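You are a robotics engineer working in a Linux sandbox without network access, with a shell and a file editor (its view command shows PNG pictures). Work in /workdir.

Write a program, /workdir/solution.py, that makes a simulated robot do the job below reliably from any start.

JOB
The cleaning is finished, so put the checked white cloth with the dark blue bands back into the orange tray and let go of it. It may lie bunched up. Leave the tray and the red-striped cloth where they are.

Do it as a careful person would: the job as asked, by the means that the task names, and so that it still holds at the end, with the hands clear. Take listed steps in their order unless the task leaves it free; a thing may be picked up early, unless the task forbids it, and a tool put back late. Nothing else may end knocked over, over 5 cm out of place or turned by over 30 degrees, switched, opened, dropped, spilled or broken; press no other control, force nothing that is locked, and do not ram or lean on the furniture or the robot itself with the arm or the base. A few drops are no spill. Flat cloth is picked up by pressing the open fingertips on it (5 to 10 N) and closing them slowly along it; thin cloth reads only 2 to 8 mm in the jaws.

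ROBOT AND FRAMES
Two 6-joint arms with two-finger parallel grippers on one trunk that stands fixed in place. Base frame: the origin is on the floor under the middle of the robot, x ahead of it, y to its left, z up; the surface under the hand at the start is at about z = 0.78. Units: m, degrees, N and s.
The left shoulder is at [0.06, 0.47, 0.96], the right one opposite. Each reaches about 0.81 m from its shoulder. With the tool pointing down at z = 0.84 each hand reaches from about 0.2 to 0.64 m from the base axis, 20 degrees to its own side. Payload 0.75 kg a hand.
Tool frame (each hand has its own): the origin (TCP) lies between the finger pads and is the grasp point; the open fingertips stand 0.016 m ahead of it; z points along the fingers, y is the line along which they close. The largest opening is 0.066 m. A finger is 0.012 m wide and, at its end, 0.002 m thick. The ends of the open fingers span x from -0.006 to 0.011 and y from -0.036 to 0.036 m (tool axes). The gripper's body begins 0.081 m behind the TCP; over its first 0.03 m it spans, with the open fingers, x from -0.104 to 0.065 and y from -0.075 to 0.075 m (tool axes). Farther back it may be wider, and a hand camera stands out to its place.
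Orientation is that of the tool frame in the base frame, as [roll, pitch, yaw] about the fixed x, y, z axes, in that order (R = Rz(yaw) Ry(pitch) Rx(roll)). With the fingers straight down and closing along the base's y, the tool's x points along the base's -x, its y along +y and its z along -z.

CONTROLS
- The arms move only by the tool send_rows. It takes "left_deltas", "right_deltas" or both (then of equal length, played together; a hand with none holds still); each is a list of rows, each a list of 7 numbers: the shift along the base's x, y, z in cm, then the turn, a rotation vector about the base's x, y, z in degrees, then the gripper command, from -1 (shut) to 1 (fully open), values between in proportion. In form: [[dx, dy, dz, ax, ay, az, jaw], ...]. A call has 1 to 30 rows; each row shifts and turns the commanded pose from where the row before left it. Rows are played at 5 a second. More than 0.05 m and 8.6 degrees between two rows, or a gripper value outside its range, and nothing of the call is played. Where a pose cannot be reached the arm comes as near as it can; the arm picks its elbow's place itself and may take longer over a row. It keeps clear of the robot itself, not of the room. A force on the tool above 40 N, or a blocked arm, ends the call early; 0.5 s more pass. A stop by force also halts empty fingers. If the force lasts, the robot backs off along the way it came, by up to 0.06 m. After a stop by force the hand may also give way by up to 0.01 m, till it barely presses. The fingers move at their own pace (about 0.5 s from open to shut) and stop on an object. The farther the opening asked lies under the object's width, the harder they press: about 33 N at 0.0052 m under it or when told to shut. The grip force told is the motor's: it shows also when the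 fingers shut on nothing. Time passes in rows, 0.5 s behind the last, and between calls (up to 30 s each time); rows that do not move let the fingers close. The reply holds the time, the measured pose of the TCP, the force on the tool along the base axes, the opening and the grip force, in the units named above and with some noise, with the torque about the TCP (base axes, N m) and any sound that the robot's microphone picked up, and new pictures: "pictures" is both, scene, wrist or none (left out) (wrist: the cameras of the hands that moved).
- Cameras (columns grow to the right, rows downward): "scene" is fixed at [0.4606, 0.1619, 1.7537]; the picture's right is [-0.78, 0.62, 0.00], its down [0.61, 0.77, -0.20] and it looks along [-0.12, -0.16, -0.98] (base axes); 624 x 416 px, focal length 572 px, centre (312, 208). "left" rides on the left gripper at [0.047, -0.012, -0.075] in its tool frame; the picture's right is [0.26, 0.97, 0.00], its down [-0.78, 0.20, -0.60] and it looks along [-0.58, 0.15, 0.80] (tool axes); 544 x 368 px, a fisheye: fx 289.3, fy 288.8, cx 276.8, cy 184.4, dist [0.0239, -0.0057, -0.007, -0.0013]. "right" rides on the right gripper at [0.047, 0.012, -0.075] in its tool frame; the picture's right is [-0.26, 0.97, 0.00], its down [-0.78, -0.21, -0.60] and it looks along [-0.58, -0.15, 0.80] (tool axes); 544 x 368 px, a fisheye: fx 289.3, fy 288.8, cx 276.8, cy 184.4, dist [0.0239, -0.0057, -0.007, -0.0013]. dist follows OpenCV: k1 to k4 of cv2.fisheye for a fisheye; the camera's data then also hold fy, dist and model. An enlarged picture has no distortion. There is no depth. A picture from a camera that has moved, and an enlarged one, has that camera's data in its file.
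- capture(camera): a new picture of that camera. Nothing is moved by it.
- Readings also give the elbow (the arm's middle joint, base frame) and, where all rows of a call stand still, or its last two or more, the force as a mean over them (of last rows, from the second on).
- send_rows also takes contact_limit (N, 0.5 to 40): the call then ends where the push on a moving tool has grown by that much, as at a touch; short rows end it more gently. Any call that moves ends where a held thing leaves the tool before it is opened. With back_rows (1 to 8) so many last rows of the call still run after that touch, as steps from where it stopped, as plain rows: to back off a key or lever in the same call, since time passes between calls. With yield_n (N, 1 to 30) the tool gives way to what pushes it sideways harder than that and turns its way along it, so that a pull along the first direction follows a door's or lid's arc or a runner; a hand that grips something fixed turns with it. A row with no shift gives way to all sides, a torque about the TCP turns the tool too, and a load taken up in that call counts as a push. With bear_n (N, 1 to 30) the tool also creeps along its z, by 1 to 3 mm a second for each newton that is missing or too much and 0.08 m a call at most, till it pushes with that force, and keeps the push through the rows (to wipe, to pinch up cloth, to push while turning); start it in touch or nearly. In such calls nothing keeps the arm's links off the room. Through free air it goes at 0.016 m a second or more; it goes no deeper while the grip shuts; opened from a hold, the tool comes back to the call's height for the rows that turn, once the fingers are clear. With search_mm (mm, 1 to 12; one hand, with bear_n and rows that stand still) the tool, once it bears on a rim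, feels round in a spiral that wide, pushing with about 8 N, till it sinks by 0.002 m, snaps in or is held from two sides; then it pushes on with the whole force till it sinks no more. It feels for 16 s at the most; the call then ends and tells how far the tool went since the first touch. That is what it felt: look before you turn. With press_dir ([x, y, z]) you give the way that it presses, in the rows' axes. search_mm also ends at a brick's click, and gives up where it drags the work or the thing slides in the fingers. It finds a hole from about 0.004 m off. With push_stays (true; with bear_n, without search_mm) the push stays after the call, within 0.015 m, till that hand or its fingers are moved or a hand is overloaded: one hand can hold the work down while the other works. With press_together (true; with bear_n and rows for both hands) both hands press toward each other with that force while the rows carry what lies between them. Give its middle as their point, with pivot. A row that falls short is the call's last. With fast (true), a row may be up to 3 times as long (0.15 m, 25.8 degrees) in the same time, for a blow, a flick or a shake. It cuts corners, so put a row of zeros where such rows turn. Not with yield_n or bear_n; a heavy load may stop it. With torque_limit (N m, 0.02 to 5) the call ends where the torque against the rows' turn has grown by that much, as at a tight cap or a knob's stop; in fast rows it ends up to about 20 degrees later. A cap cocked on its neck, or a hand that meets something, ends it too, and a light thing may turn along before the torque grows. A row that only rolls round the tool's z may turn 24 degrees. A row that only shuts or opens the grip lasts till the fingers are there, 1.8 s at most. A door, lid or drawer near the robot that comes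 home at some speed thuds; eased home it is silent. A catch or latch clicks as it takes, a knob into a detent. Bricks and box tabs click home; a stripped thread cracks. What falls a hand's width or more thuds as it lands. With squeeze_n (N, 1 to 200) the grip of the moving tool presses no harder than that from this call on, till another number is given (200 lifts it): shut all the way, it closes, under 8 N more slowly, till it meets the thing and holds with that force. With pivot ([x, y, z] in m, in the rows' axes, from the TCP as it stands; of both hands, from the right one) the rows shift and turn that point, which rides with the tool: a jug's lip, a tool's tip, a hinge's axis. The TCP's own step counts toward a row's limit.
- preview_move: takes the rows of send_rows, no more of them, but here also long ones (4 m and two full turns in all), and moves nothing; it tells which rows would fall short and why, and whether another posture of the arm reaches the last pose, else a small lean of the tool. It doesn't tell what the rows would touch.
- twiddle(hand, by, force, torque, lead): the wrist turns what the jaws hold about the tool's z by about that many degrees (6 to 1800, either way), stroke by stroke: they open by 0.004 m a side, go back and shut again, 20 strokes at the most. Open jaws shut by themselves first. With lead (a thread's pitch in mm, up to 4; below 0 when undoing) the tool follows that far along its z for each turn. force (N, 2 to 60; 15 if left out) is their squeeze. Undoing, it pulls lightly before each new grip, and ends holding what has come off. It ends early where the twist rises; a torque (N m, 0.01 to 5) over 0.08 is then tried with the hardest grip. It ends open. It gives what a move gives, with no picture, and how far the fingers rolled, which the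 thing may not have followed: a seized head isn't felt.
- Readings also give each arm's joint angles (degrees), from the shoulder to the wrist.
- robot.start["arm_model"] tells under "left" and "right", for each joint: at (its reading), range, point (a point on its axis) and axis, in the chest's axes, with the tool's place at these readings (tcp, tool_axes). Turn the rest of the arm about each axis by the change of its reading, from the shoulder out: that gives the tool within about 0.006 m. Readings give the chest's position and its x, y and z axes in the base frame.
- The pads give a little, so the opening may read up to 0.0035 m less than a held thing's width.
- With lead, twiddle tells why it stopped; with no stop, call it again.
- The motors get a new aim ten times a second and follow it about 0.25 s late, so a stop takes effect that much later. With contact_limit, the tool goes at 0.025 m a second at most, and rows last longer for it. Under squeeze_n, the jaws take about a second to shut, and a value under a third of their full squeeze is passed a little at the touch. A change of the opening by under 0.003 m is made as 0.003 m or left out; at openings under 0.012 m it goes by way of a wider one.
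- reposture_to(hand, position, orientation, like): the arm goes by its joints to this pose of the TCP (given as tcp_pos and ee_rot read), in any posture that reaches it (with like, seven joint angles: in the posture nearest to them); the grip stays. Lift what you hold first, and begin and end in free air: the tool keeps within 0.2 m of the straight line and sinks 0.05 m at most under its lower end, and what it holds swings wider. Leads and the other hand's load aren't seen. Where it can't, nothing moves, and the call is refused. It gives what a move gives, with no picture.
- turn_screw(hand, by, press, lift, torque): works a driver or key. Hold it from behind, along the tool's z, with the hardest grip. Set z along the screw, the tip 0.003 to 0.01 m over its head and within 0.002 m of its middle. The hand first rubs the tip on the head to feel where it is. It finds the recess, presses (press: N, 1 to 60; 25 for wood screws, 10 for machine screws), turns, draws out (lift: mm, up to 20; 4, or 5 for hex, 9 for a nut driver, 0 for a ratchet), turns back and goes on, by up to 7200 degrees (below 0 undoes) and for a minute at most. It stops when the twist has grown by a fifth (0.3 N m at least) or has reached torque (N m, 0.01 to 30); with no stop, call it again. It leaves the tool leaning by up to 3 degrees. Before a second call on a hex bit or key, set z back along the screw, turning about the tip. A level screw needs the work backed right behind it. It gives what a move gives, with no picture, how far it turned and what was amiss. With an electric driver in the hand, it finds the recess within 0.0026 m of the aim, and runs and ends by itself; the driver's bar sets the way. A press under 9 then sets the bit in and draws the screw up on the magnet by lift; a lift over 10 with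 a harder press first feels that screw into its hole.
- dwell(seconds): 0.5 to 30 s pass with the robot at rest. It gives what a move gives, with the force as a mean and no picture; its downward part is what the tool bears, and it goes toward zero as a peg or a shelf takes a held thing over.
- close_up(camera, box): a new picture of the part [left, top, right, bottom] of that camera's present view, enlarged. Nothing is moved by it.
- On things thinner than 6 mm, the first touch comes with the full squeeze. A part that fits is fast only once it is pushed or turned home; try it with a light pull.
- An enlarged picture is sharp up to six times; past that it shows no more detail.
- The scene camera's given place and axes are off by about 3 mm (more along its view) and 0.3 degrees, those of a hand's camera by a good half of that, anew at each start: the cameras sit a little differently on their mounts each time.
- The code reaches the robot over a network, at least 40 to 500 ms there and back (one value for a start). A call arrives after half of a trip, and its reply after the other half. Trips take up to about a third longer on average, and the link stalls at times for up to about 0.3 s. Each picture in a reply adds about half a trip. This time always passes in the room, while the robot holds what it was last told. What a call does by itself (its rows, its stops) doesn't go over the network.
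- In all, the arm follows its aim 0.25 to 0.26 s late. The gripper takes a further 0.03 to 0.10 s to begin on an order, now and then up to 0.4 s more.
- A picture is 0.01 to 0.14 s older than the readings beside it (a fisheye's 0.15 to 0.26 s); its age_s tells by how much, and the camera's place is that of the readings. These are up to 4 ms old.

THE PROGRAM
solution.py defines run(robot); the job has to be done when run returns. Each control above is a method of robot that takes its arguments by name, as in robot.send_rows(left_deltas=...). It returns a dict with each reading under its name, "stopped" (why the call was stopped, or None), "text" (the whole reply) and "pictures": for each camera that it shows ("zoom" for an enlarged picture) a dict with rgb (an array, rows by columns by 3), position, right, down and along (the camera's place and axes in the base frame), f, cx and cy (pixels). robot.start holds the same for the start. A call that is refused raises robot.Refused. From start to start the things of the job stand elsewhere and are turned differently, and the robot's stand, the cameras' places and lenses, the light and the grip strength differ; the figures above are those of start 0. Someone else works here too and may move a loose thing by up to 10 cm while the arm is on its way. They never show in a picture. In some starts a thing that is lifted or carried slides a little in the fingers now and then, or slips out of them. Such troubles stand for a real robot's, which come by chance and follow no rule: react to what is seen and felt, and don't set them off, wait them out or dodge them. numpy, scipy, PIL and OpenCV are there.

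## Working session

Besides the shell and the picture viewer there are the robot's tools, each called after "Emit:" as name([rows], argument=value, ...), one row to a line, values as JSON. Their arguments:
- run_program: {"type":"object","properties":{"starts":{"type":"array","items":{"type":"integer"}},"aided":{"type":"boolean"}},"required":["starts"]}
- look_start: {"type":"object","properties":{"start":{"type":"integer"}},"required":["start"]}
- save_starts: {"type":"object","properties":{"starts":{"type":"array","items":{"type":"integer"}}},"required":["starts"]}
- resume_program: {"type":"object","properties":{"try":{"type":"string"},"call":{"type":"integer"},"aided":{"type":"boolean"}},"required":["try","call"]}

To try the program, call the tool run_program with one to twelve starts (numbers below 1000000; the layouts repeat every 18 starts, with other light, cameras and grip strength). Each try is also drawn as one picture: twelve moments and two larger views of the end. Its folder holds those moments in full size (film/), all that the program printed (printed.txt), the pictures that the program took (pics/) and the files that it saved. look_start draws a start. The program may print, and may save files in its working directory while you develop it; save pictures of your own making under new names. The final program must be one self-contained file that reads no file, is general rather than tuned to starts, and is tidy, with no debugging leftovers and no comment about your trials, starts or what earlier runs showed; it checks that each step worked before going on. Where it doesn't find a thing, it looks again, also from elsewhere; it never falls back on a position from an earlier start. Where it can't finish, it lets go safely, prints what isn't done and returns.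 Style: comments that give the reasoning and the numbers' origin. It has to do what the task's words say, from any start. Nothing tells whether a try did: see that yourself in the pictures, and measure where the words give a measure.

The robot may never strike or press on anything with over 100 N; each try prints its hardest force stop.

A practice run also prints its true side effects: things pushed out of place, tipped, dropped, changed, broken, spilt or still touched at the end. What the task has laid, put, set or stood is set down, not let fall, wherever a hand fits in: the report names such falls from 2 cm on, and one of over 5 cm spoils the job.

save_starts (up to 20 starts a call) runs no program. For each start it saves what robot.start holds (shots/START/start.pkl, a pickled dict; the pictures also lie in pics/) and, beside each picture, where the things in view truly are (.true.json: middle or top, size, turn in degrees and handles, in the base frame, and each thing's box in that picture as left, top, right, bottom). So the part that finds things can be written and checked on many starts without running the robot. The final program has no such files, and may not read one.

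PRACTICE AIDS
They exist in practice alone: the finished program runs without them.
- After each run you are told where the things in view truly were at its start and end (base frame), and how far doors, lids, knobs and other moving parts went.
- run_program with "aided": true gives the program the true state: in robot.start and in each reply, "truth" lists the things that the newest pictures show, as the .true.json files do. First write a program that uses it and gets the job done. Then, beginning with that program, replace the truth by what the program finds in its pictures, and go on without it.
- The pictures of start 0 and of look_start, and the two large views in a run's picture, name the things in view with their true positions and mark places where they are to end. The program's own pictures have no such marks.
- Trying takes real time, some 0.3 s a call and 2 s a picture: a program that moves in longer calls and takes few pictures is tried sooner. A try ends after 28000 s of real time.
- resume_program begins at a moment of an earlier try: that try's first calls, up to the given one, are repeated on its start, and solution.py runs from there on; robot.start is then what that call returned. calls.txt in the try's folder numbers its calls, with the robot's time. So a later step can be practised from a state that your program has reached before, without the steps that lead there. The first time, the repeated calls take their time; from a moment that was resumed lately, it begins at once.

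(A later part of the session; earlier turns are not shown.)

Emit:
run_program(starts=[2], aided=true)

```text
start 2: the program ran to its end; ended at 49 s after 14 calls; force stops 0; side effects: none; picture: runs/002_start2/film.png
truly, at the start (base frame, m): checked cloth middle [0.373, -0.162, 0.781], its own corners [[0.253, -0.057, 0.781], [0.248, -0.256, 0.781], [0.486, -0.262, 0.781], [0.491, -0.063, 0.781]], 100% lying open; tray top [0.317, 0.111, 0.784], turned 90.0 degrees; orange tray middle [0.317, 0.111, 0.809], turned 90.0 degrees; yellow spray head middle [0.721, -0.112, 0.88], turned -170.0 degrees; sponge middle [0.55, 0.22, 0.796]; water sprayer middle [0.705, -0.115, 0.851], turned -170.0 degrees; red-striped cloth middle [0.615, 0.065, 0.781], its own corners [[0.504, 0.154, 0.782], [0.516, -0.039, 0.782], [0.725, -0.02, 0.781], [0.712, 0.17, 0.782]], 97% lying open
truly, at the end (base frame, m): checked cloth middle [0.311, 0.117, 0.804], its own corners [[0.28, 0.095, 0.786], [0.323, 0.099, 0.786], [0.295, 0.153, 0.788], [0.295, 0.111, 0.787]], 33% lying open; tray top [0.317, 0.111, 0.784], turned 90.0 degrees; empty soap carton middle [0.556, 0.434, 0.797], turned -104.0 degrees; laundry capsule middle [0.541, 0.583, 0.794], turned 4.0 degrees; laundry capsule middle [0.539, 0.626, 0.794], turned -2.0 degrees; capsule box middle [0.57, 0.605, 0.8], turned -90.0 degrees; nail brush middle [0.56, 0.31, 0.797], turned 5.0 degrees; laundry capsule middle [0.601, 0.584, 0.794], turned -4.0 degrees; laundry capsule middle [0.6, 0.627, 0.794], turned 3.0 degrees; sponge middle [0.55, 0.22, 0.796]; top counter drawer middle [0.454, 0.415, 0.63], slid to 0.0 (shut 0.0, open 0.42); orange tray middle [0.317, 0.111, 0.809], turned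 90.0 degrees
truly, parts that move: top counter drawer slides from 0 (shut) to 420 (open) mm: 0 at the start, 0 to 0 on the way, 0 at the end
0.047, 0.946]], 'top_z': 1.043, 'own_corners': [[0.285, 0.091, 0.897], [0.319, 0.099, 0.875], [0.301, 0.146, 0.895], [0.298, 0.111, 0.913]], 'lies_open': 0.2}
lower      t=37.1 right p=[0.3158, 0.1095, 0.9371] r=[178.3, 36.7, -114.0] cmd=[0.317 0.111 0.92 ] F=[1.0, 4.1, 7.6] T=[-0.51, 0.14, -0.01] w=0.0021 g=12.2 J=[65.5, 35.6, 0.0, 68.3, 3.2, 39.5, -2.9] stop=None
       ["right joints allow a turn about the tool's z of: [180.0, -170.0]"]
{'name': 'checked cloth', 'centre': [0.312, 0.117, 0.852], 'corners': [[0.378, 0.157, 0.833], [0.354, 0.181, 0.83], [0.244, 0.116, 0.842], [0.274, 0.053, 0.83]], 'top_z': 0.928, 'own_corners': [[0.285, 0.093, 0.785], [0.323, 0.099, 0.786], [0.295, 0.153, 0.785], [0.298, 0.112, 0.797]], 'lies_open': 0.24}
lower      t=39.0 right p=[0.3146, 0.1084, 0.8781] r=[178.3, 36.8, -113.8] cmd=[0.317 0.111 0.86 ] F=[3.3, 5.9, 6.6] T=[-0.46, 0.15, 0.05] w=0.0021 g=12.6 J=[65.6, 39.3, 0.0, 73.6, 4.1, 30.5, -4.1] stop=None
       ["right joints allow a turn about the tool's z of: [180.0, -170.0]"]
{'name': 'checked cloth', 'centre': [0.313, 0.112, 0.808], 'corners': [[0.387, 0.112, 0.79], [0.356, 0.18, 0.79], [0.244, 0.12, 0.787], [0.284, 0.032, 0.798]], 'top_z': 0.868, 'own_corners': [[0.28, 0.095, 0.787], [0.324, 0.099, 0.785], [0.295, 0.153, 0.788], [0.295, 0.11, 0.789]], 'lies_open': 0.32}
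open       t=41.2 right p=[0.3139, 0.1079, 0.8756] r=[178.0, 36.6, -114.1] cmd=[0.317 0.111 0.86 ] F=[-4.3, -8.4, 3.8] T=[0.25, -0.22, 0.01] w=0.0658 g=0.1 J=[65.6, 39.5, 0.0, 73.6, 4.3, 30.4, -4.1] stop=None
       ["right joints allow a turn about the tool's z of: [180.0, -170.0]"]
up         t=44.0 right p=[0.3146, 0.1093, 0.9812] r=[178.2, 33.6, -113.7] cmd=[0.317 0.111 1.   ] F=[-1.2, -1.1, -9.8] T=[0.45, -0.1, 0.01] w=0.0658 g=0.0 J=[65.6, 35.6, 0.0, 58.5, 2.8, 52.3, -2.3] stop=None
       ["right joints allow a turn about the tool's z of: [170.0, -170.0]"]
park       t=49.2 right p=[0.3229, -0.478, 1.0361] r=[178.1, 1.7, -179.9] cmd=[ 0.33 -0.48  1.02] F=[-11.0, 1.7, -8.0] T=[0.03, -0.46, -0.01] w=0.0658 g=0.1 J=[-3.3, -19.0, 0.0, 114.3, 2.0, 83.2, -3.6] stop=None
       ["right joints allow a turn about the tool's z of: [180.0, -170.0]"]
{'name': 'checked cloth', 'centre': [0.311, 0.117, 0.804], 'corners': [[0.387, 0.112, 0.789], [0.361, 0.182, 0.792], [0.241, 0.122, 0.785], [0.283, 0.034, 0.795]], 'top_z': 0.86, 'own_corners': [[0.28, 0.095, 0.786], [0.323, 0.099, 0.786], [0.295, 0.153, 0.788], [0.295, 0.111, 0.787]], 'lies_open': 0.33}
```

```bash
cd /workdir; ls runs/002_start2 runs/002_start2/pics | head -80; grep -v "joints allow" runs/002_start2/printed.txt | head -14; cat runs/002_start2/calls.txt | cut -c1-200
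```

```text
runs/002_start2:
calls.txt
film
film.png
pics
printed.txt
solution.py

runs/002_start2/pics:
000_left.json
000_left.png
000_right.json
000_right.png
000_scene.json
000_scene.png
001_left.json
001_left.png
001_right.json
001_right.png
001_scene.json
001_scene.png
002_right.json
002_right.png
002_scene.json
002_scene.png
005_right.json
005_right.png
007_right.json
007_right.png
009_right.json
009_right.png
009_scene.json
009_scene.png
010_right.json
010_right.png
010_scene.json
010_scene.png
011_right.json
011_right.png
011_scene.json
011_scene.png
012_right.json
012_right.png
012_scene.json
012_scene.png
013_right.json
013_right.png
013_scene.json
013_scene.png
014_right.json
014_right.png
014_scene.json
014_scene.png
015_right.json
015_right.png
015_scene.json
015_scene.png
016_right.json
016_right.png
016_scene.json
016_scene.png
park       t=3.6 left p=[0.3285, 0.4806, 1.029] r=[-179.0, 0.5, 179.9] cmd=[0.33 0.48 1.02] F=[0.0, -2.2, 6.6] T=[0.13, 0.48, 0.0] w=0.066 g=0.1 J=[-3.0, -17.0, 0.0, 113.8, 1.0, 82.8, -3.3] stop=None
park       t=3.6 right p=[0.3323, -0.4783, 1.0223] r=[179.2, -0.5, 180.0] cmd=[ 0.33 -0.48  1.02] F=[12.6, 1.2, 1.7] T=[-0.14, -0.36, -0.02] w=0.066 g=0.0 J=[-2.3, -15.4, 0.0, 113.7, 0.8, 82.4, -2.4] stop=None
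above      t=7.3 right p=[0.3684, -0.1663, 0.903] r=[179.7, 0.1, -180.0] cmd=[ 0.373 -0.162  0.9  ] F=[-12.5, -13.3, -1.4] T=[0.23, -0.06, -0.01] w=0.066 g=0.1 J=[44.5, 19.7, 0.0, 93.8, 0.2, 66.3, 44.4] stop=None
near       t=9.1 right p=[0.373, -0.1613, 0.8347] r=[179.3, 0.5, 180.0] cmd=[ 0.373 -0.162  0.825] F=[3.6, 3.9, 6.6] T=[-0.27, 0.38, -0.05] w=0.066 g=0.0 J=[44.5, 26.6, 0.0, 97.3, 0.2, 55.3, 44.4] stop=None
still      t=10.4 right p=[0.3728, -0.1615, 0.8343] r=[179.4, 0.5, 180.0] cmd=[ 0.373 -0.162  0.825] F=[1.8, 2.0, 6.2] T=[-0.28, 0.38, -0.09] w=0.066 g=0.0 J=[44.5, 26.6, 0.0, 97.3, 0.2, 55.3, 44.4] stop=None
bear       t=13.4 right p=[0.3741, -0.16, 0.8] r=[179.1, 0.8, -179.9] cmd=[ 0.373 -0.162  0.825] F=[0.9, -0.4, 11.0] T=[-0.11, 0.4, -0.02] w=0.0658 g=0.0 J=[44.6, 30.5, 0.0, 98.4, 0.2, 49.9, 44.4] stop=None
close      t=25.6 right p=[0.3756, -0.1581, 0.799] r=[178.5, 1.1, 179.7] cmd=[ 0.373 -0.162  0.825] F=[-1.4, 0.8, 11.6] T=[0.05, -0.11, 0.04] w=0.0021 g=12.8 J=[44.5, 30.7, 0.0, 98.4, 0.5, 49.1, 44.5] stop=None
up1        t=27.3 right p=[0.3683, -0.1671, 0.8212] r=[-178.9, -1.5, 179.6] cmd=[ 0.373 -0.162  0.875] F=[-2.2, -1.4, -9.9] T=[0.29, -0.28, -0.04] w=0.0021 g=12.6 J=[44.4, 28.4, 0.0, 97.3, 0.4, 56.3, 44.4] stop=None
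up2        t=30.5 right p=[0.3759, -0.1597, 1.0229] r=[-179.0, -1.5, 179.8] cmd=[ 0.373 -0.162  1.075] F=[-0.2, -0.4, -9.6] T=[0.32, -0.29, 0.04] w=0.0021 g=12.0 J=[44.3, 18.0, 0.0, 72.8, 0.4, 91.0, 44.5] stop=None
{'name': 'checked cloth', 'centre': [0.373, -0.153, 0.942], 'corners': [[0.398, -0.231, 0.923], [0.404, -0.086, 0.925], [0.329, -0.1, 0.934], [0.377, -0.227, 0.917]], 'top_z': 1.012, 'own_corners': [[0.361, -0.127, 0.883], [0.333, -0.158, 0.861], [0.411, -0.14, 0.864], [0.379, -0.132, 0.883]], 'lies_open': 0.25}
carry      t=34.7 right p=[0.3168, 0.1069, 1.0525] r=[177.9, 36.0, -114.2] cmd=[0.317 0.111 1.04 ] F=[-5.6, -12.2, -1.9] T=[-0.25, 0.23, -0.03] w=0.0021 g=12.3 J=[65.3, 33.8, 0.0, 48.9, 2.7, 61.3, -1.8] stop=None
{'name': 'checked cloth', 'centre': [0.311, 0.117, 0.966], 'corners': [[0.383, 0.158, 0.952], [0.351, 0.179, 0.941], [0.244, 0.11, 0.961], [0.28, 0.047, 0.946]], 'top_z': 1.043, 'own_corners': [[0.285, 0.091, 0.897], [0.319, 0.099, 0.875], [0.301, 0.146, 0.895], [0.298, 0.111, 0.913]], 'lies_open': 0.2}
lower      t=37.1 right p=[0.3158, 0.1095, 0.9371] r=[178.3, 36.7, -114.0] cmd=[0.317 0.111 0.92 ] F=[1.0, 4.1, 7.6] T=[-0.51, 0.14, -0.01] w=0.0021 g=12.2 J=[65.5, 35.6, 0.0, 68.3, 3.2, 39.5, -2.9] stop=None
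{'name': 'checked cloth', 'centre': [0.312, 0.117, 0.852], 'corners': [[0.378, 0.157, 0.833], [0.354, 0.181, 0.83], [0.244, 0.116, 0.842], [0.274, 0.053, 0.83]], 'top_z': 0.928, 'own_corners': [[0.285, 0.093, 0.785], [0.323, 0.099, 0.786], [0.295, 0.153, 0.785], [0.298, 0.112, 0.797]], 'lies_open': 0.24}
1 3.6 s send_rows
2 7.3 s send_rows
3 9.1 s send_rows
4 10.4 s send_rows
5 13.4 s send_rows
6 25.6 s send_rows
7 27.3 s send_rows
8 30.5 s send_rows
9 34.7 s send_rows
10 37.1 s send_rows
11 39.0 s send_rows
12 41.2 s send_rows
13 44.0 s send_rows
14 49.2 s send_rows
```

View /workdir/runs/002_start2/film.png

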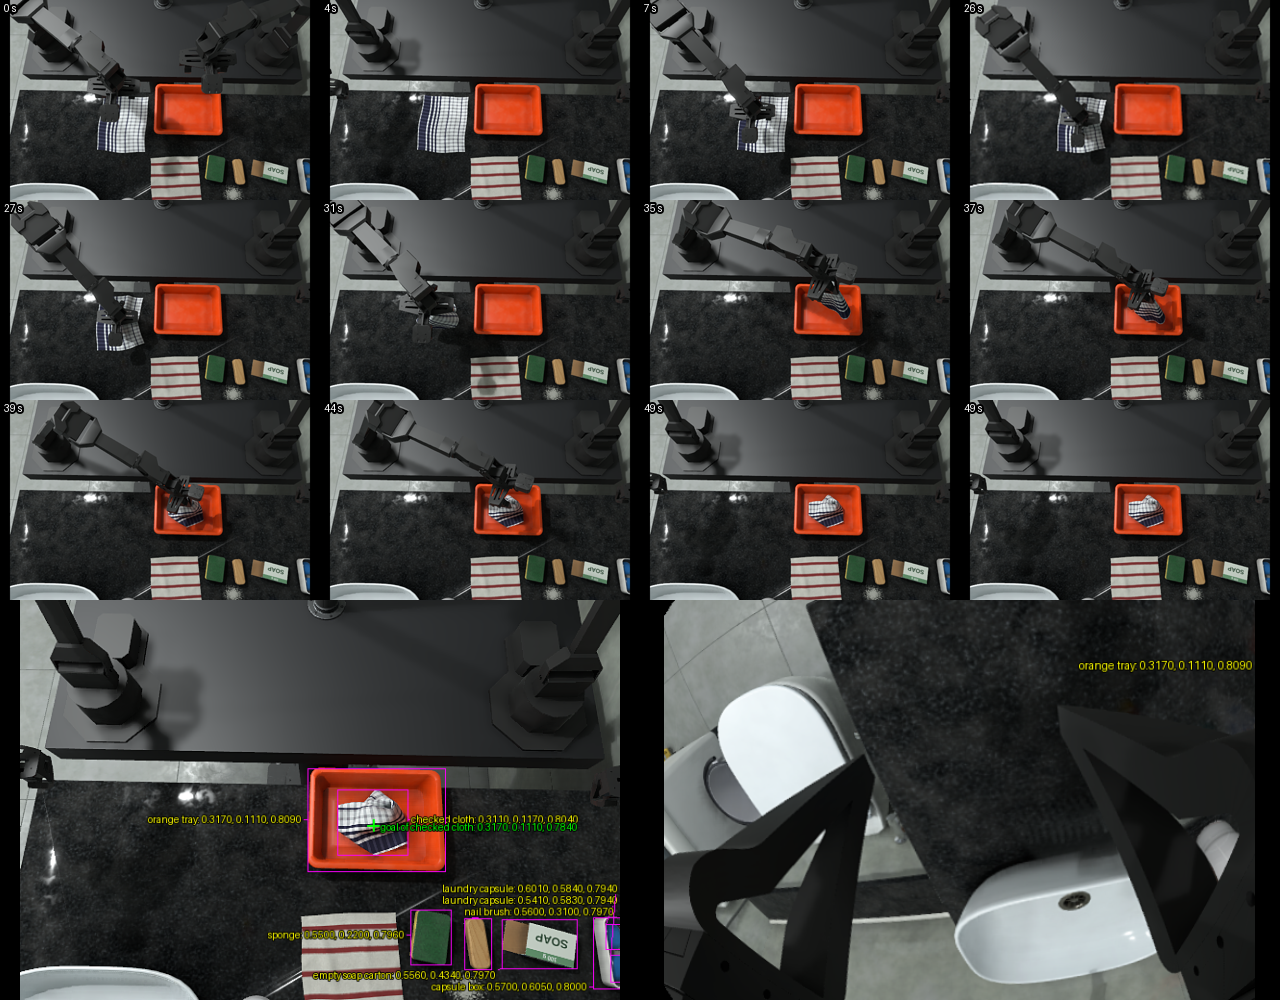

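```bash
cd /workdir; cat > dev/sheet.py <<'E'
import sys,cv2,numpy as np,glob,os
# usage: sheet.py out cols scale files...
out,cols,sc=sys.argv[1],int(sys.argv[2]),float(sys.argv[3])
fs=sys.argv[4:]
ims=[]
for f in fs:
    im=cv2.imread(f)
    W,H=int(624*sc),int(416*sc)
    k=min(W/im.shape[1],H/im.shape[0])
    im=cv2.resize(im,None,fx=k,fy=k,interpolation=cv2.INTER_AREA)
    c=np.zeros((H,W,3),np.uint8); c[:im.shape[0],:im.shape[1]]=im[:H,:W]
    lab='/'.join(f.split('/')[-3:]).replace('pics/','').replace('.png','')
    cv2.putText(c,lab,(3,14),0,0.45,(0,255,255),1)
    ims.append(c)
while len(ims)%cols: ims.append(np.zeros_like(ims[0]))
cv2.imwrite(out,np.vstack([np.hstack(ims[i:i+cols]) for i in range(0,len(ims),cols)]))
E
P=runs/002_start2/pics; python3 dev/sheet.py dev/s.png 3 0.8 $P/002_right.png $P/005_right.png $P/007_right.png $P/009_right.png $P/010_right.png $P/011_right.png $P/013_right.png $P/014_right.png $P/015_right.png
```

```text
(no output)
```

View /workdir/dev/s.png

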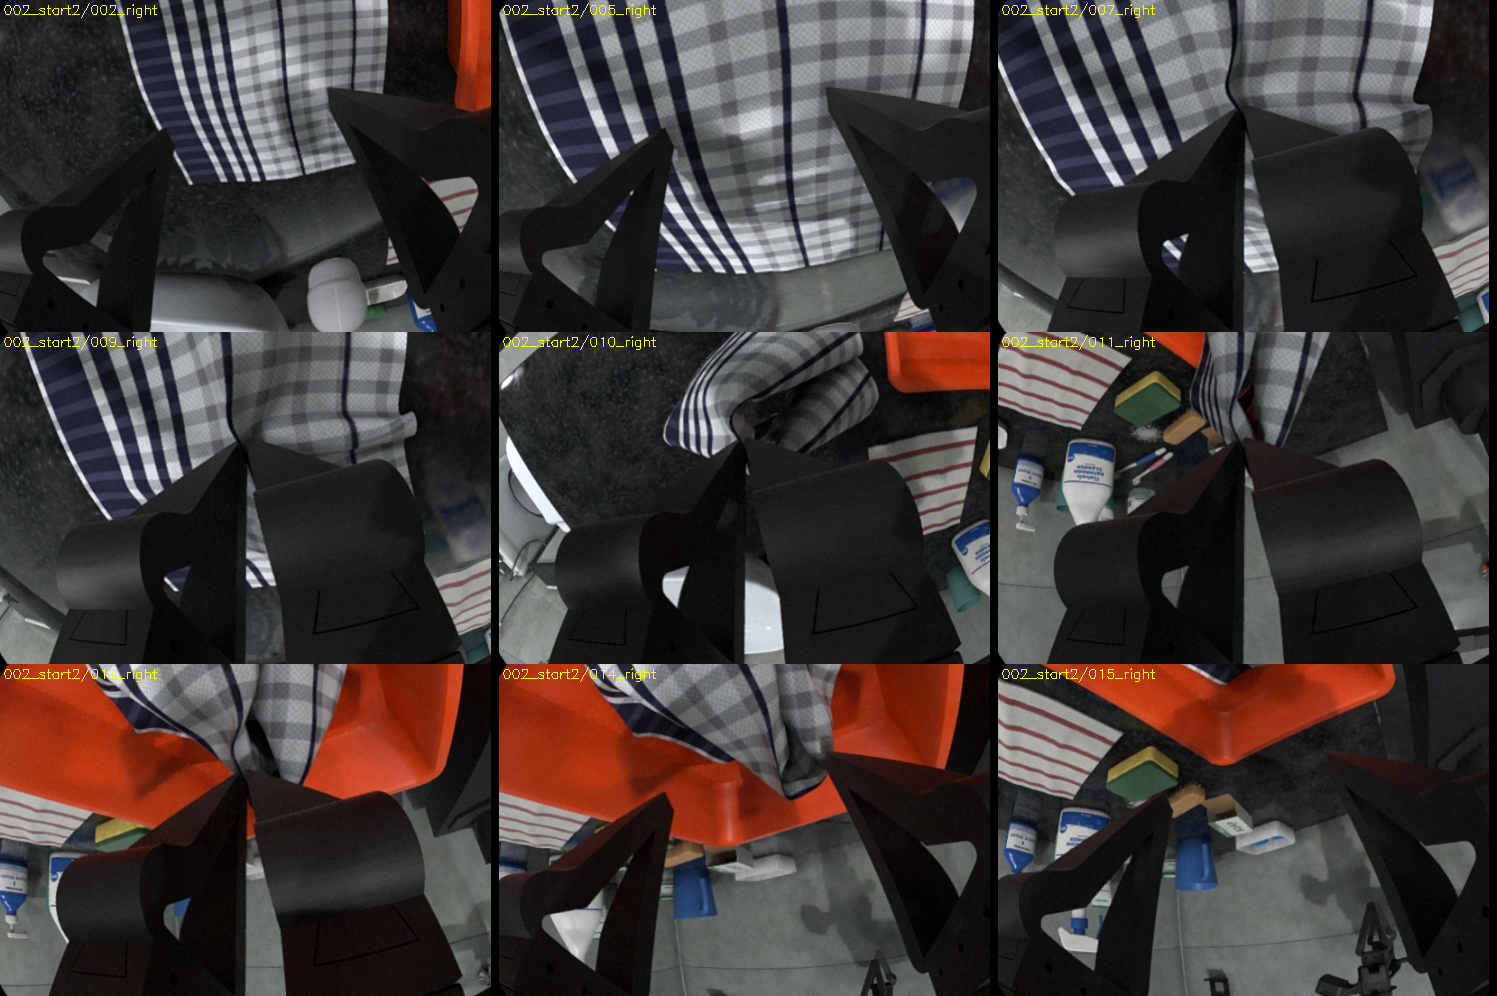

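```bash
cd /workdir; cat > dev/exp2.py <<'E'
import numpy as np, pickle, cv2
from scipy.spatial.transform import Rotation as Rot

DOWN = Rot.from_euler('xyz',[180,0,180],degrees=True)
SH={'left':np.array([0.06,0.47,0.96]),'right':np.array([0.06,-0.47,0.96])}
def tilt_for(h,p,reach=0.575):
    d=np.array(p)-SH[h]; r=np.hypot(d[0],d[1])
    for t in np.arange(0,76,1.0):
        if np.hypot(r-0.2*np.sin(np.radians(t)),d[2]+0.2*np.cos(np.radians(t)))<=reach: return t
    return 75.
def lean(h,p,tilt=None,spin=0):
    if tilt is None: tilt=tilt_for(h,p)
    d=np.array(p)-SH[h]; az=np.degrees(np.arctan2(d[1],d[0]))
    return Rot.from_euler('z',az,degrees=True)*Rot.from_euler('y',-tilt,degrees=True)*Rot.from_euler('z',spin,degrees=True)*DOWN
class Bot:
    def __init__(s, robot):
        s.r=robot; s.last=robot.start; s.jaw={'left':1,'right':1}; s.n=0
    def pos(s,h): return np.array(s.last[h+'_tcp_pos'])
    def rot(s,h): return Rot.from_euler('xyz',s.last[h+'_ee_rot'],degrees=True)
    def log(s,tag,hs):
        L=s.last
        for h in hs:
            print(f"{tag:7s} t={L['t']:.1f} {h[0]} p={L[h+'_tcp_pos']} r={L[h+'_ee_rot']} F={L[h+'_wrist_force']} w={L[h+'_grip_width']} g={L[h+'_grip_force']} stop={L['stopped']}")
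        extra=[l for l in s.last['text'].split('\n') if not l.startswith(('left_','right_','t:','chest','left joints allow','right joints allow'))]
        if extra: print('      ',extra)
        c=truth(L,'checked cloth'); t=truth(L,'orange tray')
        if c: print('        cloth',c['centre'],'top',c['top_z'],'low',min(k[2] for k in c['own_corners']),'open',c['lies_open'],'tray',t and (t['centre'],t['yaw']))
    def rows(s,tag,rows,**kw):
        s.last=s.r.send_rows(**{h+'_deltas':[[float(v) for v in r] for r in rr] for h,rr in rows.items()},**kw)
        for h,rr in rows.items(): s.jaw[h]=rr[-1][6]
        s.log(tag,rows)
        return s.last
    def go(s,tag,goals,step=0.03,hold=1,**kw):
        for n in range(1,30):
            rows={}; ok=True
            for h,p in goals.items():
                p0=s.pos(h); R0=s.rot(h); off=(R0*lean(h,p0).inv()).as_rotvec()
                pp,RR=p0,R0; rr=[]
                for k in range(1,n+1):
                    q=p0+(np.array(p)-p0)*k/n; R=Rot.from_rotvec(off*(1-k/n))*lean(h,q)
                    dr=(R*RR.inv()).as_rotvec(degrees=True)
                    if np.linalg.norm(q-pp)>step or np.linalg.norm(dr)>7.5: ok=False
                    rr.append([*((q-pp)*100),*dr,s.jaw[h]]); pp,RR=q,R
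                rows[h]=rr+[[0]*6+[s.jaw[h]]]*hold
            if ok: break
        return s.rows(tag,rows,**kw)
def truth(rep,name):
    for t in rep.get('truth',[]):
        if t['name']==name: return t
PARK={'left':[0.33,0.48,1.02],'right':[0.33,-0.48,1.02]}
def pinch(b,h,c):
    b.go('above',{h:[c[0],c[1],0.93]},pictures='both')
    c=np.array(truth(b.last,'checked cloth')['centre'])
    b.go('near',{h:[c[0],c[1],0.83]},pictures='both')
    b.go('near',{h:[c[0],c[1],0.825]})
    b.rows('bear',{h:[[0]*6+[1]]*14},bear_n=7,press_dir=[0,0,-1],pictures='both')
    b.rows('close',{h:[[0]*6+[j] for j in np.linspace(1,-1,11)[1:]]+[[0]*6+[-1]]*1},bear_n=7,press_dir=[0,0,-1],pictures='wrist')
    b.go('up',{h:[c[0],c[1],1.06]},step=0.02,pictures='both')
def lay(b,h,t,z):
    b.go('carry',{h:[t[0],t[1],1.05]},step=0.02,pictures='both')
    b.go('lower',{h:[t[0],t[1],z+0.02]},step=0.02,pictures='scene')
    b.go('lower',{h:[t[0],t[1],z]},step=0.02,pictures='scene')
    b.rows('open',{h:[[0]*6+[j] for j in (-0.5,0,1)]},pictures='scene')
    b.go('up',{h:[t[0],t[1],1.0]},step=0.02)
    b.go('park',{h:PARK[h]},step=0.04,pictures='scene')
def run(robot):
    b=Bot(robot)
    b.go('park',PARK,step=0.04,pictures='both')
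    b.rows('shut',{'left':[[0]*6+[-1]]*2,'right':[[0]*6+[-1]]*2})
    b.rows('open',{'left':[[0]*6+[1]]*2,'right':[[0]*6+[1]]*2})
    c=np.array(truth(b.last,'checked cloth')['centre']) if truth(b.last,'checked cloth') else None
    b.last=dict(b.last,truth=robot.capture(camera='scene')['truth'])
    c=np.array(truth(b.last,'checked cloth')['centre']); t=np.array(truth(b.last,'orange tray')['centre'])
    print('tilt left pinch',tilt_for('left',[c[0],c[1],0.80]))
    pinch(b,'left',c)
    if b.last['left_grip_width']>0.001:
        lay(b,'left',[c[0],-0.08],0.83)
    else:
        b.rows('open',{'left':[[0]*6+[1]]*2})
        b.go('park',PARK,step=0.04,pictures='both')
    c=np.array(truth(b.last,'checked cloth')['centre'])
    pinch(b,'left',c)
    t=np.array(truth(b.last,'orange tray')['centre'])
    lay(b,'left',t,0.83)
E
cp dev/exp2.py solution.py
```

```text
(no output)
```

Emit:
run_program(starts=[15,16,9], aided=true)

```text
start 15: the program ran to its end; ended at 89 s after 28 calls; force stops 0; side effects: none; picture: runs/003_start15/film.png
truly, at the start (base frame, m): checked cloth middle [0.373, -0.162, 0.781], its own corners [[0.253, -0.057, 0.781], [0.248, -0.256, 0.781], [0.486, -0.262, 0.781], [0.491, -0.063, 0.781]], 100% lying open; tray top [0.361, 0.251, 0.784], turned -90.0 degrees; orange tray middle [0.361, 0.251, 0.809], turned -90.0 degrees; sponge middle [0.55, 0.22, 0.796]; nail brush middle [0.56, 0.31, 0.797], turned 5.0 degrees; red-striped cloth middle [0.615, 0.065, 0.781], its own corners [[0.504, 0.154, 0.782], [0.516, -0.039, 0.782], [0.725, -0.02, 0.781], [0.712, 0.17, 0.782]], 97% lying open; empty soap carton middle [0.556, 0.434, 0.797], turned -104.0 degrees; bathroom cleaner trigger middle [0.742, 0.254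, 1.005], turned to -0.0 degrees (shut 0.0, open 20.0); yellow spray head middle [0.721, -0.112, 0.88], turned -170.0 degrees; bathroom cleaner middle [0.755, 0.22, 0.915], turned -70.0 degrees; red trigger middle [0.744, -0.108, 0.924], turned to -0.0 degrees (shut 0.0, open 20.0); water sprayer middle [0.705, -0.115, 0.851], turned -170.0 degrees; top counter drawer middle [0.454, 0.415, 0.63], slid to 0.0 (shut 0.0, open 0.42); toothbrush middle [0.76, 0.34, 0.788], turned -8.0 degrees
truly, at the end (base frame, m): checked cloth middle [0.357, 0.267, 0.802], its own corners [[0.355, 0.239, 0.785], [0.351, 0.271, 0.799], [0.412, 0.258, 0.785], [0.318, 0.286, 0.787]], 23% lying open; tray top [0.361, 0.251, 0.784], turned -90.0 degrees; orange tray middle [0.361, 0.251, 0.809], turned -90.0 degrees; empty soap carton middle [0.556, 0.434, 0.797], turned -104.0 degrees; laundry capsule middle [0.541, 0.583, 0.794], turned 4.0 degrees; laundry capsule middle [0.539, 0.626, 0.794], turned -2.0 degrees; capsule box middle [0.57, 0.605, 0.8], turned -90.0 degrees; nail brush middle [0.56, 0.31, 0.797], turned 5.0 degrees; laundry capsule middle [0.601, 0.584, 0.794], turned -4.0 degrees; laundry capsule middle [0.6, 0.627, 0.794], turned 3.0 degrees; sponge middle [0.55, 0.22, 0.796]; top counter drawer middle [0.454, 0.415, 0.63], slid to 0.0 (shut 0.0, open 0.42)
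truly, parts that move: bathroom cleaner trigger turns from 0 (shut) to 20 (open) degrees: -0 at the start, -0 to -0 on the way, -0 at the end; red trigger turns from 0 (shut) to 20 (open) degrees: -0 at the start, -0 to -0 on the way, -0 at the end; top counter drawer slides from 0 (shut) to 420 (open) mm: 0 at the start, 0 to 0 on the way, 0 at the end
6.2] w=0.0659 g=0.1 stop=None
        cloth [0.389, -0.054, 0.792] top 0.822 low 0.781 open 0.36 tray ([0.361, 0.251, 0.809], -90.0)
near    t=52.5 l p=[0.3859, -0.0522, 0.8246] r=[-179.9, 13.3, 122.1] F=[-14.7, 23.3, 2.5] w=0.0659 g=0.1 stop=None
        cloth [0.389, -0.054, 0.791] top 0.82 low 0.781 open 0.36 tray ([0.361, 0.251, 0.809], -90.0)
near    t=53.9 l p=[0.389, -0.0548, 0.8244] r=[-179.9, 13.8, 122.2] F=[-16.3, 26.0, 0.6] w=0.0659 g=0.1 stop=None
        cloth [0.389, -0.054, 0.791] top 0.821 low 0.781 open 0.36 tray ([0.361, 0.251, 0.809], -90.0)
bear    t=57.5 l p=[0.3923, -0.0602, 0.8033] r=[-179.9, 15.7, 122.2] F=[9.5, -13.7, 12.9] w=0.0659 g=0.1 stop=None
        cloth [0.39, -0.059, 0.788] top 0.814 low 0.781 open 0.36 tray ([0.361, 0.251, 0.809], -90.0)
close   t=67.7 l p=[0.3929, -0.0612, 0.8028] r=[180.0, 16.0, 122.1] F=[-4.7, 7.1, 10.7] w=0.0074 g=11.5 stop=None
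        cloth [0.397, -0.058, 0.79] top 0.821 low 0.78 open 0.27 tray ([0.361, 0.251, 0.809], -90.0)
up      t=71.5 l p=[0.3893, -0.0521, 1.0227] r=[179.9, 30.2, 122.1] F=[11.6, -19.3, 4.1] w=0.0059 g=8.6 stop=None
        cloth [0.396, -0.052, 0.985] top 1.039 low 0.902 open 0.16 tray ([0.361, 0.251, 0.809], -90.0)
carry   t=75.9 l p=[0.3608, 0.2466, 1.0674] r=[-179.9, 1.0, 143.3] F=[14.7, -10.8, 6.5] w=0.0052 g=24.9 stop=None
        cloth [0.361, 0.255, 1.033] top 1.084 low 0.955 open 0.16 tray ([0.361, 0.251, 0.809], -90.0)
lower   t=79.4 l p=[0.3593, 0.2555, 0.8628] r=[-179.9, 2.0, 144.1] F=[2.2, -2.9, 7.1] w=0.0052 g=24.7 stop=None
        cloth [0.361, 0.263, 0.831] top 0.88 low 0.785 open 0.18 tray ([0.361, 0.251, 0.809], -90.0)
lower   t=80.9 l p=[0.3575, 0.2554, 0.8273] r=[179.8, -0.7, 144.0] F=[-8.4, 6.4, 4.5] w=0.0052 g=24.7 stop=None
        cloth [0.359, 0.265, 0.806] top 0.845 low 0.785 open 0.21 tray ([0.361, 0.251, 0.809], -90.0)
open    t=83.0 l p=[0.3589, 0.2544, 0.826] r=[179.9, -0.6, 144.1] F=[-9.8, 5.8, 0.9] w=0.0659 g=0.1 stop=None
        cloth [0.357, 0.268, 0.802] top 0.844 low 0.785 open 0.23 tray ([0.361, 0.251, 0.809], -90.0)
up      t=86.0 l p=[0.3623, 0.2496, 0.9864] r=[179.8, -1.9, 144.1] F=[-0.8, -0.3, -8.8] w=0.0659 g=0.1 stop=None
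        cloth [0.357, 0.267, 0.802] top 0.844 low 0.785 open 0.23 tray ([0.361, 0.251, 0.809], -90.0)
park    t=88.3 l p=[0.3328, 0.4779, 1.0294] r=[-180.0, 1.5, -178.0] F=[13.9, 0.3, 3.9] w=0.0659 g=0.1 stop=None
        cloth [0.357, 0.267, 0.802] top 0.844 low 0.785 open 0.23 tray ([0.361, 0.251, 0.809], -90.0)

start 16: the program ran to its end; ended at 75 s after 24 calls; force stops 0; side effects: none; picture: runs/003_start16/film.png
truly, at the start (base frame, m): checked cloth middle [0.372, -0.112, 0.781], its own corners [[0.253, -0.007, 0.781], [0.248, -0.206, 0.781], [0.486, -0.212, 0.781], [0.491, -0.013, 0.781]], 100% lying open; tray top [0.339, 0.243, 0.784], turned 100.0 degrees; orange tray middle [0.339, 0.243, 0.809], turned 100.0 degrees; yellow spray head middle [0.721, -0.062, 0.88], turned -170.0 degrees; water sprayer middle [0.705, -0.065, 0.851], turned -170.0 degrees; sponge middle [0.55, 0.27, 0.796]; red-striped cloth middle [0.615, 0.115, 0.781], its own corners [[0.504, 0.204, 0.782], [0.516, 0.011, 0.782], [0.725, 0.03, 0.781], [0.712, 0.22, 0.782]], 97% lying open; nail brush middle [0.56, 0.36, 0.797], turned 5.0 degrees
truly, at the end (base frame, m): checked cloth middle [0.343, 0.268, 0.802], its own corners [[0.297, 0.334, 0.786], [0.333, 0.251, 0.785], [0.401, 0.216, 0.786], [0.318, 0.264, 0.785]], 26% lying open; tray top [0.339, 0.243, 0.784], turned 100.0 degrees; orange tray middle [0.339, 0.243, 0.809], turned 100.0 degrees; empty soap carton middle [0.556, 0.484, 0.797], turned -104.0 degrees; nail brush middle [0.56, 0.36, 0.797], turned 5.0 degrees; laundry capsule middle [0.541, 0.633, 0.794], turned 4.0 degrees; laundry capsule middle [0.539, 0.676, 0.794], turned -2.0 degrees; capsule box middle [0.57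, 0.655, 0.8], turned -90.0 degrees; sponge middle [0.55, 0.27, 0.796]; laundry capsule middle [0.601, 0.634, 0.794], turned -4.0 degrees; laundry capsule middle [0.6, 0.677, 0.794], turned 3.0 degrees; top counter drawer middle [0.454, 0.465, 0.63], slid to 0.0 (shut 0.0, open 0.42); bathroom cleaner trigger middle [0.743, 0.304, 1.005], turned to -0.0 degrees (shut 0.0, open 20.0)
truly, parts that move: top counter drawer slides from 0 (shut) to 420 (open) mm: 0 at the start, 0 to 0 on the way, 0 at the end; left cupboard door turns from 0 (shut) to 100 (open) degrees: 0 at the start, 0 to 0 on the way, 0 at the end; red trigger turns from 0 (shut) to 20 (open) degrees: -0 at the start, -0 to -0 on the way, -0 at the end; bathroom cleaner trigger turns from 0 (shut) to 20 (open) degrees: -0 at the start, -0 to -0 on the way, -0 at the end
 17.4, 0.7] w=0.0659 g=0.1 stop=None
        cloth [0.391, -0.099, 0.781] top 0.785 low 0.781 open 1.0 tray ([0.339, 0.243, 0.809], 100.0)
near    t=43.1 l p=[0.3884, -0.0995, 0.8282] r=[179.8, 25.7, 120.2] F=[-14.4, 23.5, 2.7] w=0.0659 g=0.1 stop=None
        cloth [0.391, -0.099, 0.781] top 0.785 low 0.781 open 1.0 tray ([0.339, 0.243, 0.809], 100.0)
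near    t=44.7 l p=[0.3918, -0.0997, 0.8267] r=[179.9, 26.2, 120.2] F=[-10.8, 16.1, 3.1] w=0.0659 g=0.1 stop=None
        cloth [0.391, -0.099, 0.781] top 0.785 low 0.781 open 1.0 tray ([0.339, 0.243, 0.809], 100.0)
bear    t=48.3 l p=[0.3955, -0.1046, 0.8029] r=[-179.8, 28.0, 120.4] F=[1.1, -2.4, 11.2] w=0.0657 g=0.0 stop=None
        cloth [0.392, -0.101, 0.781] top 0.783 low 0.781 open 1.0 tray ([0.339, 0.243, 0.809], 100.0)
close   t=52.7 l p=[0.3955, -0.1063, 0.8019] r=[180.0, 28.6, 120.1] F=[-2.3, 3.9, 12.0] w=0.0015 g=32.8 stop=None
        cloth [0.412, -0.093, 0.782] top 0.801 low 0.781 open 0.97 tray ([0.339, 0.243, 0.809], 100.0)
up      t=56.5 l p=[0.3923, -0.0955, 1.0107] r=[179.9, 38.9, 120.1] F=[1.5, -1.1, -7.3] w=0.0015 g=33.2 stop=None
        cloth [0.391, -0.105, 0.918] top 0.996 low 0.819 open 0.22 tray ([0.339, 0.243, 0.809], 100.0)
carry   t=61.6 l p=[0.3401, 0.24, 1.081] r=[-179.9, 2.3, 140.6] F=[13.0, -11.4, 6.9] w=0.0015 g=32.6 stop=None
        cloth [0.329, 0.247, 0.992] top 1.071 low 0.895 open 0.2 tray ([0.339, 0.243, 0.809], 100.0)
lower   t=65.4 l p=[0.3358, 0.2465, 0.8608] r=[180.0, 1.9, 141.3] F=[2.0, -2.6, 6.6] w=0.0015 g=33.4 stop=None
        cloth [0.336, 0.258, 0.806] top 0.855 low 0.785 open 0.27 tray ([0.339, 0.243, 0.809], 100.0)
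lower   t=67.0 l p=[0.3348, 0.2467, 0.8262] r=[179.9, -1.1, 140.9] F=[-9.5, 8.5, 3.3] w=0.0015 g=32.6 stop=None
        cloth [0.336, 0.258, 0.801] top 0.836 low 0.785 open 0.26 tray ([0.339, 0.243, 0.809], 100.0)
open    t=69.1 l p=[0.3349, 0.2472, 0.8264] r=[179.8, -1.4, 141.0] F=[-2.1, 2.1, 0.0] w=0.0655 g=0.1 stop=None
        cloth [0.344, 0.269, 0.802] top 0.84 low 0.785 open 0.25 tray ([0.339, 0.243, 0.809], 100.0)
up      t=72.1 l p=[0.3434, 0.2402, 0.9884] r=[-179.9, -1.3, 140.7] F=[0.2, 0.6, -9.6] w=0.0655 g=0.1 stop=None
        cloth [0.343, 0.268, 0.802] top 0.839 low 0.785 open 0.26 tray ([0.339, 0.243, 0.809], 100.0)
park    t=74.5 l p=[0.3314, 0.4776, 1.0282] r=[179.9, 1.6, -178.1] F=[12.7, -0.2, 3.0] w=0.0655 g=0.0 stop=None
        cloth [0.343, 0.268, 0.802] top 0.839 low 0.785 open 0.26 tray ([0.339, 0.243, 0.809], 100.0)

start 9: the program ran to its end; ended at 70 s after 24 calls; force stops 0; side effects: none; picture: runs/003_start9/film.png
truly, at the start (base frame, m): checked cloth middle [0.422, -0.112, 0.781], its own corners [[0.303, -0.007, 0.781], [0.298, -0.206, 0.781], [0.536, -0.212, 0.781], [0.541, -0.013, 0.781]], 100% lying open; tray top [0.369, 0.254, 0.784], turned -89.0 degrees; orange tray middle [0.369, 0.254, 0.809], turned -89.0 degrees; sponge middle [0.6, 0.27, 0.796]; nail brush middle [0.61, 0.36, 0.797], turned 5.0 degrees; red-striped cloth middle [0.665, 0.115, 0.781], its own corners [[0.554, 0.204, 0.782], [0.566, 0.011, 0.782], [0.775, 0.03, 0.781], [0.762, 0.22, 0.782]], 97% lying open; empty soap carton middle [0.606, 0.484, 0.797], turned -104.0 degrees; yellow spray head middle [0.771, -0.062, 0.88], turned -170.0 degrees; bathroom cleaner trigger middle [0.793, 0.304, 1.005], turned to -0.0 degrees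 (shut 0.0, open 20.0); water sprayer middle [0.755, -0.065, 0.851], turned -170.0 degrees; red trigger middle [0.794, -0.058, 0.924], turned to -0.0 degrees (shut 0.0, open 20.0); bathroom cleaner middle [0.805, 0.27, 0.915], turned -70.0 degrees
truly, at the end (base frame, m): checked cloth middle [0.337, 0.262, 0.799], its own corners [[0.334, 0.292, 0.785], [0.326, 0.247, 0.785], [0.418, 0.292, 0.785], [0.341, 0.277, 0.786]], 26% lying open; tray top [0.369, 0.254, 0.784], turned -89.0 degrees; orange tray middle [0.369, 0.254, 0.809], turned -89.0 degrees; empty soap carton middle [0.606, 0.484, 0.797], turned -104.0 degrees; nail brush middle [0.61, 0.36, 0.797], turned 5.0 degrees; laundry capsule middle [0.591, 0.633, 0.794], turned 4.0 degrees; laundry capsule middle [0.589, 0.676, 0.794], turned -2.0 degrees; sponge middle [0.6, 0.27, 0.796]; capsule box middle [0.62, 0.655, 0.8], turned -90.0 degrees; laundry capsule middle [0.651, 0.634, 0.794], turned -4.0 degrees; top counter drawer middle [0.504, 0.465, 0.63], slid to 0.0 (shut 0.0, open 0.42); laundry capsule middle [0.65, 0.677, 0.794], turned 3.0 degrees
truly, parts that move: bathroom cleaner trigger turns from 0 (shut) to 20 (open) degrees: -0 at the start, -0 to -0 on the way, -0 at the end; red trigger turns from 0 (shut) to 20 (open) degrees: -0 at the start, -0 to -0 on the way, -0 at the end; top counter drawer slides from 0 (shut) to 420 (open) mm: 0 at the start, 0 to 0 on the way, 0 at the end; left cupboard door turns from 0 (shut) to 100 (open) degrees: 0 at the start, 0 to 0 on the way, 0 at the end
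.3, 16.6, 1.0] w=0.0659 g=0.1 stop=None
        cloth [0.398, -0.123, 0.781] top 0.787 low 0.781 open 1.0 tray ([0.369, 0.254, 0.809], -89.0)
near    t=43.0 l p=[0.3966, -0.1222, 0.8294] r=[-179.9, 33.0, 119.7] F=[-12.0, 22.8, 4.0] w=0.0659 g=0.1 stop=None
        cloth [0.398, -0.123, 0.781] top 0.787 low 0.781 open 1.0 tray ([0.369, 0.254, 0.809], -89.0)
near    t=44.1 l p=[0.3975, -0.124, 0.8249] r=[-179.9, 33.0, 119.7] F=[-12.5, 23.0, 3.6] w=0.0659 g=0.0 stop=None
        cloth [0.398, -0.123, 0.781] top 0.787 low 0.781 open 1.0 tray ([0.369, 0.254, 0.809], -89.0)
bear    t=47.5 l p=[0.401, -0.1289, 0.7972] r=[-180.0, 34.9, 119.6] F=[2.1, -0.9, 8.2] w=0.0656 g=0.1 stop=None
        cloth [0.399, -0.125, 0.781] top 0.788 low 0.781 open 1.0 tray ([0.369, 0.254, 0.809], -89.0)
close   t=50.7 l p=[0.4038, -0.1289, 0.7957] r=[179.9, 35.3, 119.5] F=[1.9, -3.1, 10.4] w=0.001 g=33.1 stop=None
        cloth [0.381, -0.137, 0.782] top 0.803 low 0.769 open 0.96 tray ([0.369, 0.254, 0.809], -89.0)
up      t=54.3 l p=[0.3966, -0.125, 1.0115] r=[-179.8, 46.4, 119.9] F=[7.5, -13.3, -2.4] w=0.0006 g=33.0 stop=None
        cloth [0.401, -0.126, 0.924] top 1.002 low 0.827 open 0.19 tray ([0.369, 0.254, 0.809], -89.0)
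carry   t=59.2 l p=[0.3696, 0.2548, 1.0766] r=[-179.9, 1.7, 145.0] F=[13.4, -10.4, 7.0] w=0.0003 g=32.8 stop=None
        cloth [0.355, 0.262, 0.99] top 1.069 low 0.898 open 0.2 tray ([0.369, 0.254, 0.809], -89.0)
lower   t=62.4 l p=[0.3665, 0.2557, 0.8639] r=[180.0, 1.6, 144.9] F=[2.2, -1.3, 5.5] w=0.0003 g=33.0 stop=None
        cloth [0.337, 0.267, 0.807] top 0.858 low 0.785 open 0.24 tray ([0.369, 0.254, 0.809], -89.0)
lower   t=63.6 l p=[0.368, 0.2548, 0.8286] r=[179.9, 0.0, 145.3] F=[-2.0, 2.1, 5.7] w=0.0003 g=32.8 stop=None
        cloth [0.335, 0.27, 0.797] top 0.827 low 0.785 open 0.25 tray ([0.369, 0.254, 0.809], -89.0)
open    t=65.4 l p=[0.3688, 0.2543, 0.8277] r=[179.9, 0.2, 145.3] F=[-1.2, 0.2, 5.7] w=0.0659 g=0.2 stop=None
        cloth [0.334, 0.26, 0.799] top 0.829 low 0.785 open 0.25 tray ([0.369, 0.254, 0.809], -89.0)
up      t=68.0 l p=[0.3675, 0.2542, 0.9846] r=[180.0, -2.5, 145.1] F=[2.1, -2.5, -7.2] w=0.0659 g=0.0 stop=None
        cloth [0.337, 0.262, 0.799] top 0.835 low 0.785 open 0.26 tray ([0.369, 0.254, 0.809], -89.0)
park    t=70.2 l p=[0.3329, 0.4803, 1.0306] r=[179.9, 1.3, -178.2] F=[11.8, -0.8, 1.1] w=0.0659 g=0.0 stop=None
        cloth [0.337, 0.262, 0.799] top 0.835 low 0.785 open 0.26 tray ([0.369, 0.254, 0.809], -89.0)
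```

```bash
cd /workdir; ls runs
```

```text
002_start2
003_start15
003_start16
003_start9
```

```bash
cd /workdir; for s in 15 16 9; do echo == $s; grep -v "cloth \[" runs/003_start$s/printed.txt | head -17 | grep -E "shut|tilt|bear|close|^up|\['" | cut -c1-170; done; ls runs/003_start16/pics/*left.png | tr '\n' ' '; cd runs/003_start16; python3 ../../dev/sheet.py ../../dev/s.png 4 0.6 $(ls pics/*left.png | sed -n '3,14p')
```

```text
== 15
shut    t=4.9 l p=[0.3308, 0.4793, 1.0213] r=[-179.3, -0.4, -177.6] F=[10.1, -0.6, 1.0] w=0.0 g=19.8 stop=None
shut    t=4.9 r p=[0.3304, -0.4806, 1.0217] r=[179.0, -0.8, 178.1] F=[6.3, -0.2, 0.4] w=0.0 g=19.6 stop=None
tilt left pinch 41.0
bear    t=19.7 l p=[0.3757, -0.1671, 0.8043] r=[-179.3, 42.6, 117.1] F=[-11.1, 23.2, 9.7] w=0.0659 g=0.0 stop=None
close   t=24.6 l p=[0.3761, -0.1696, 0.8033] r=[-179.7, 43.4, 116.5] F=[-5.0, 10.6, 11.7] w=0.0015 g=25.5 stop=None
up      t=28.3 l p=[0.3731, -0.162, 1.0091] r=[179.5, 53.3, 115.8] F=[6.4, -12.5, -2.7] w=0.0015 g=25.3 stop=None
== 16
shut    t=5.1 l p=[0.3289, 0.4806, 1.0224] r=[-179.3, 0.0, -177.9] F=[8.0, 0.2, 5.8] w=0.0 g=25.8 stop=None
shut    t=5.1 r p=[0.3312, -0.4794, 1.0236] r=[179.1, -0.7, 177.9] F=[9.3, -0.3, -0.8] w=0.0 g=25.9 stop=None
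tilt left pinch 26.0
bear    t=20.8 l p=[0.3738, -0.1185, 0.8032] r=[-179.8, 27.6, 118.4] F=[-0.8, 0.1, 11.1] w=0.0659 g=0.1 stop=None
close   t=24.2 l p=[0.3718, -0.1217, 0.8022] r=[-179.7, 28.4, 118.0] F=[-3.0, 2.6, 10.8] w=0.0 g=25.3 stop=None
up      t=28.0 l p=[0.3743, -0.1102, 1.0185] r=[179.8, 40.8, 118.3] F=[14.8, -27.0, 5.1] w=0.0 g=25.9 stop=None
== 9
shut    t=4.5 l p=[0.3314, 0.4806, 1.0215] r=[-179.3, -0.6, -177.9] F=[10.7, 1.7, 3.5] w=0.0 g=25.7 stop=None
shut    t=4.5 r p=[0.3307, -0.479, 1.0245] r=[179.0, -0.7, 177.9] F=[11.5, 0.6, 0.4] w=0.0 g=25.0 stop=None
tilt left pinch 34.0
bear    t=17.8 l p=[0.4231, -0.1164, 0.7973] r=[179.9, 35.5, 121.6] F=[-4.0, 5.5, 9.5] w=0.0659 g=0.0 stop=None
close   t=25.8 l p=[0.4268, -0.1166, 0.7956] r=[179.9, 36.1, 121.9] F=[-6.5, 11.7, 11.4] w=0.0 g=14.4 stop=None
up      t=29.4 l p=[0.4208, -0.1131, 1.013] r=[-179.9, 47.6, 121.8] F=[10.7, -16.6, -0.2] w=0.0 g=15.0 stop=None
runs/003_start16/pics/000_left.png runs/003_start16/pics/001_left.png runs/003_start16/pics/005_left.png runs/003_start16/pics/006_left.png runs/003_start16/pics/008_left.png runs/003_start16/pics/009_left.png runs/003_start16/pics/010_left.png runs/003_start16/pics/012_left.png runs/003_start16/pics/013_left.png runs/003_start16/pics/014_left.png runs/003_start16/pics/016_left.png runs/003_start16/pics/017_left.png runs/003_start16/pics/018_left.png runs/003_start16/pics/019_left.png 
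```

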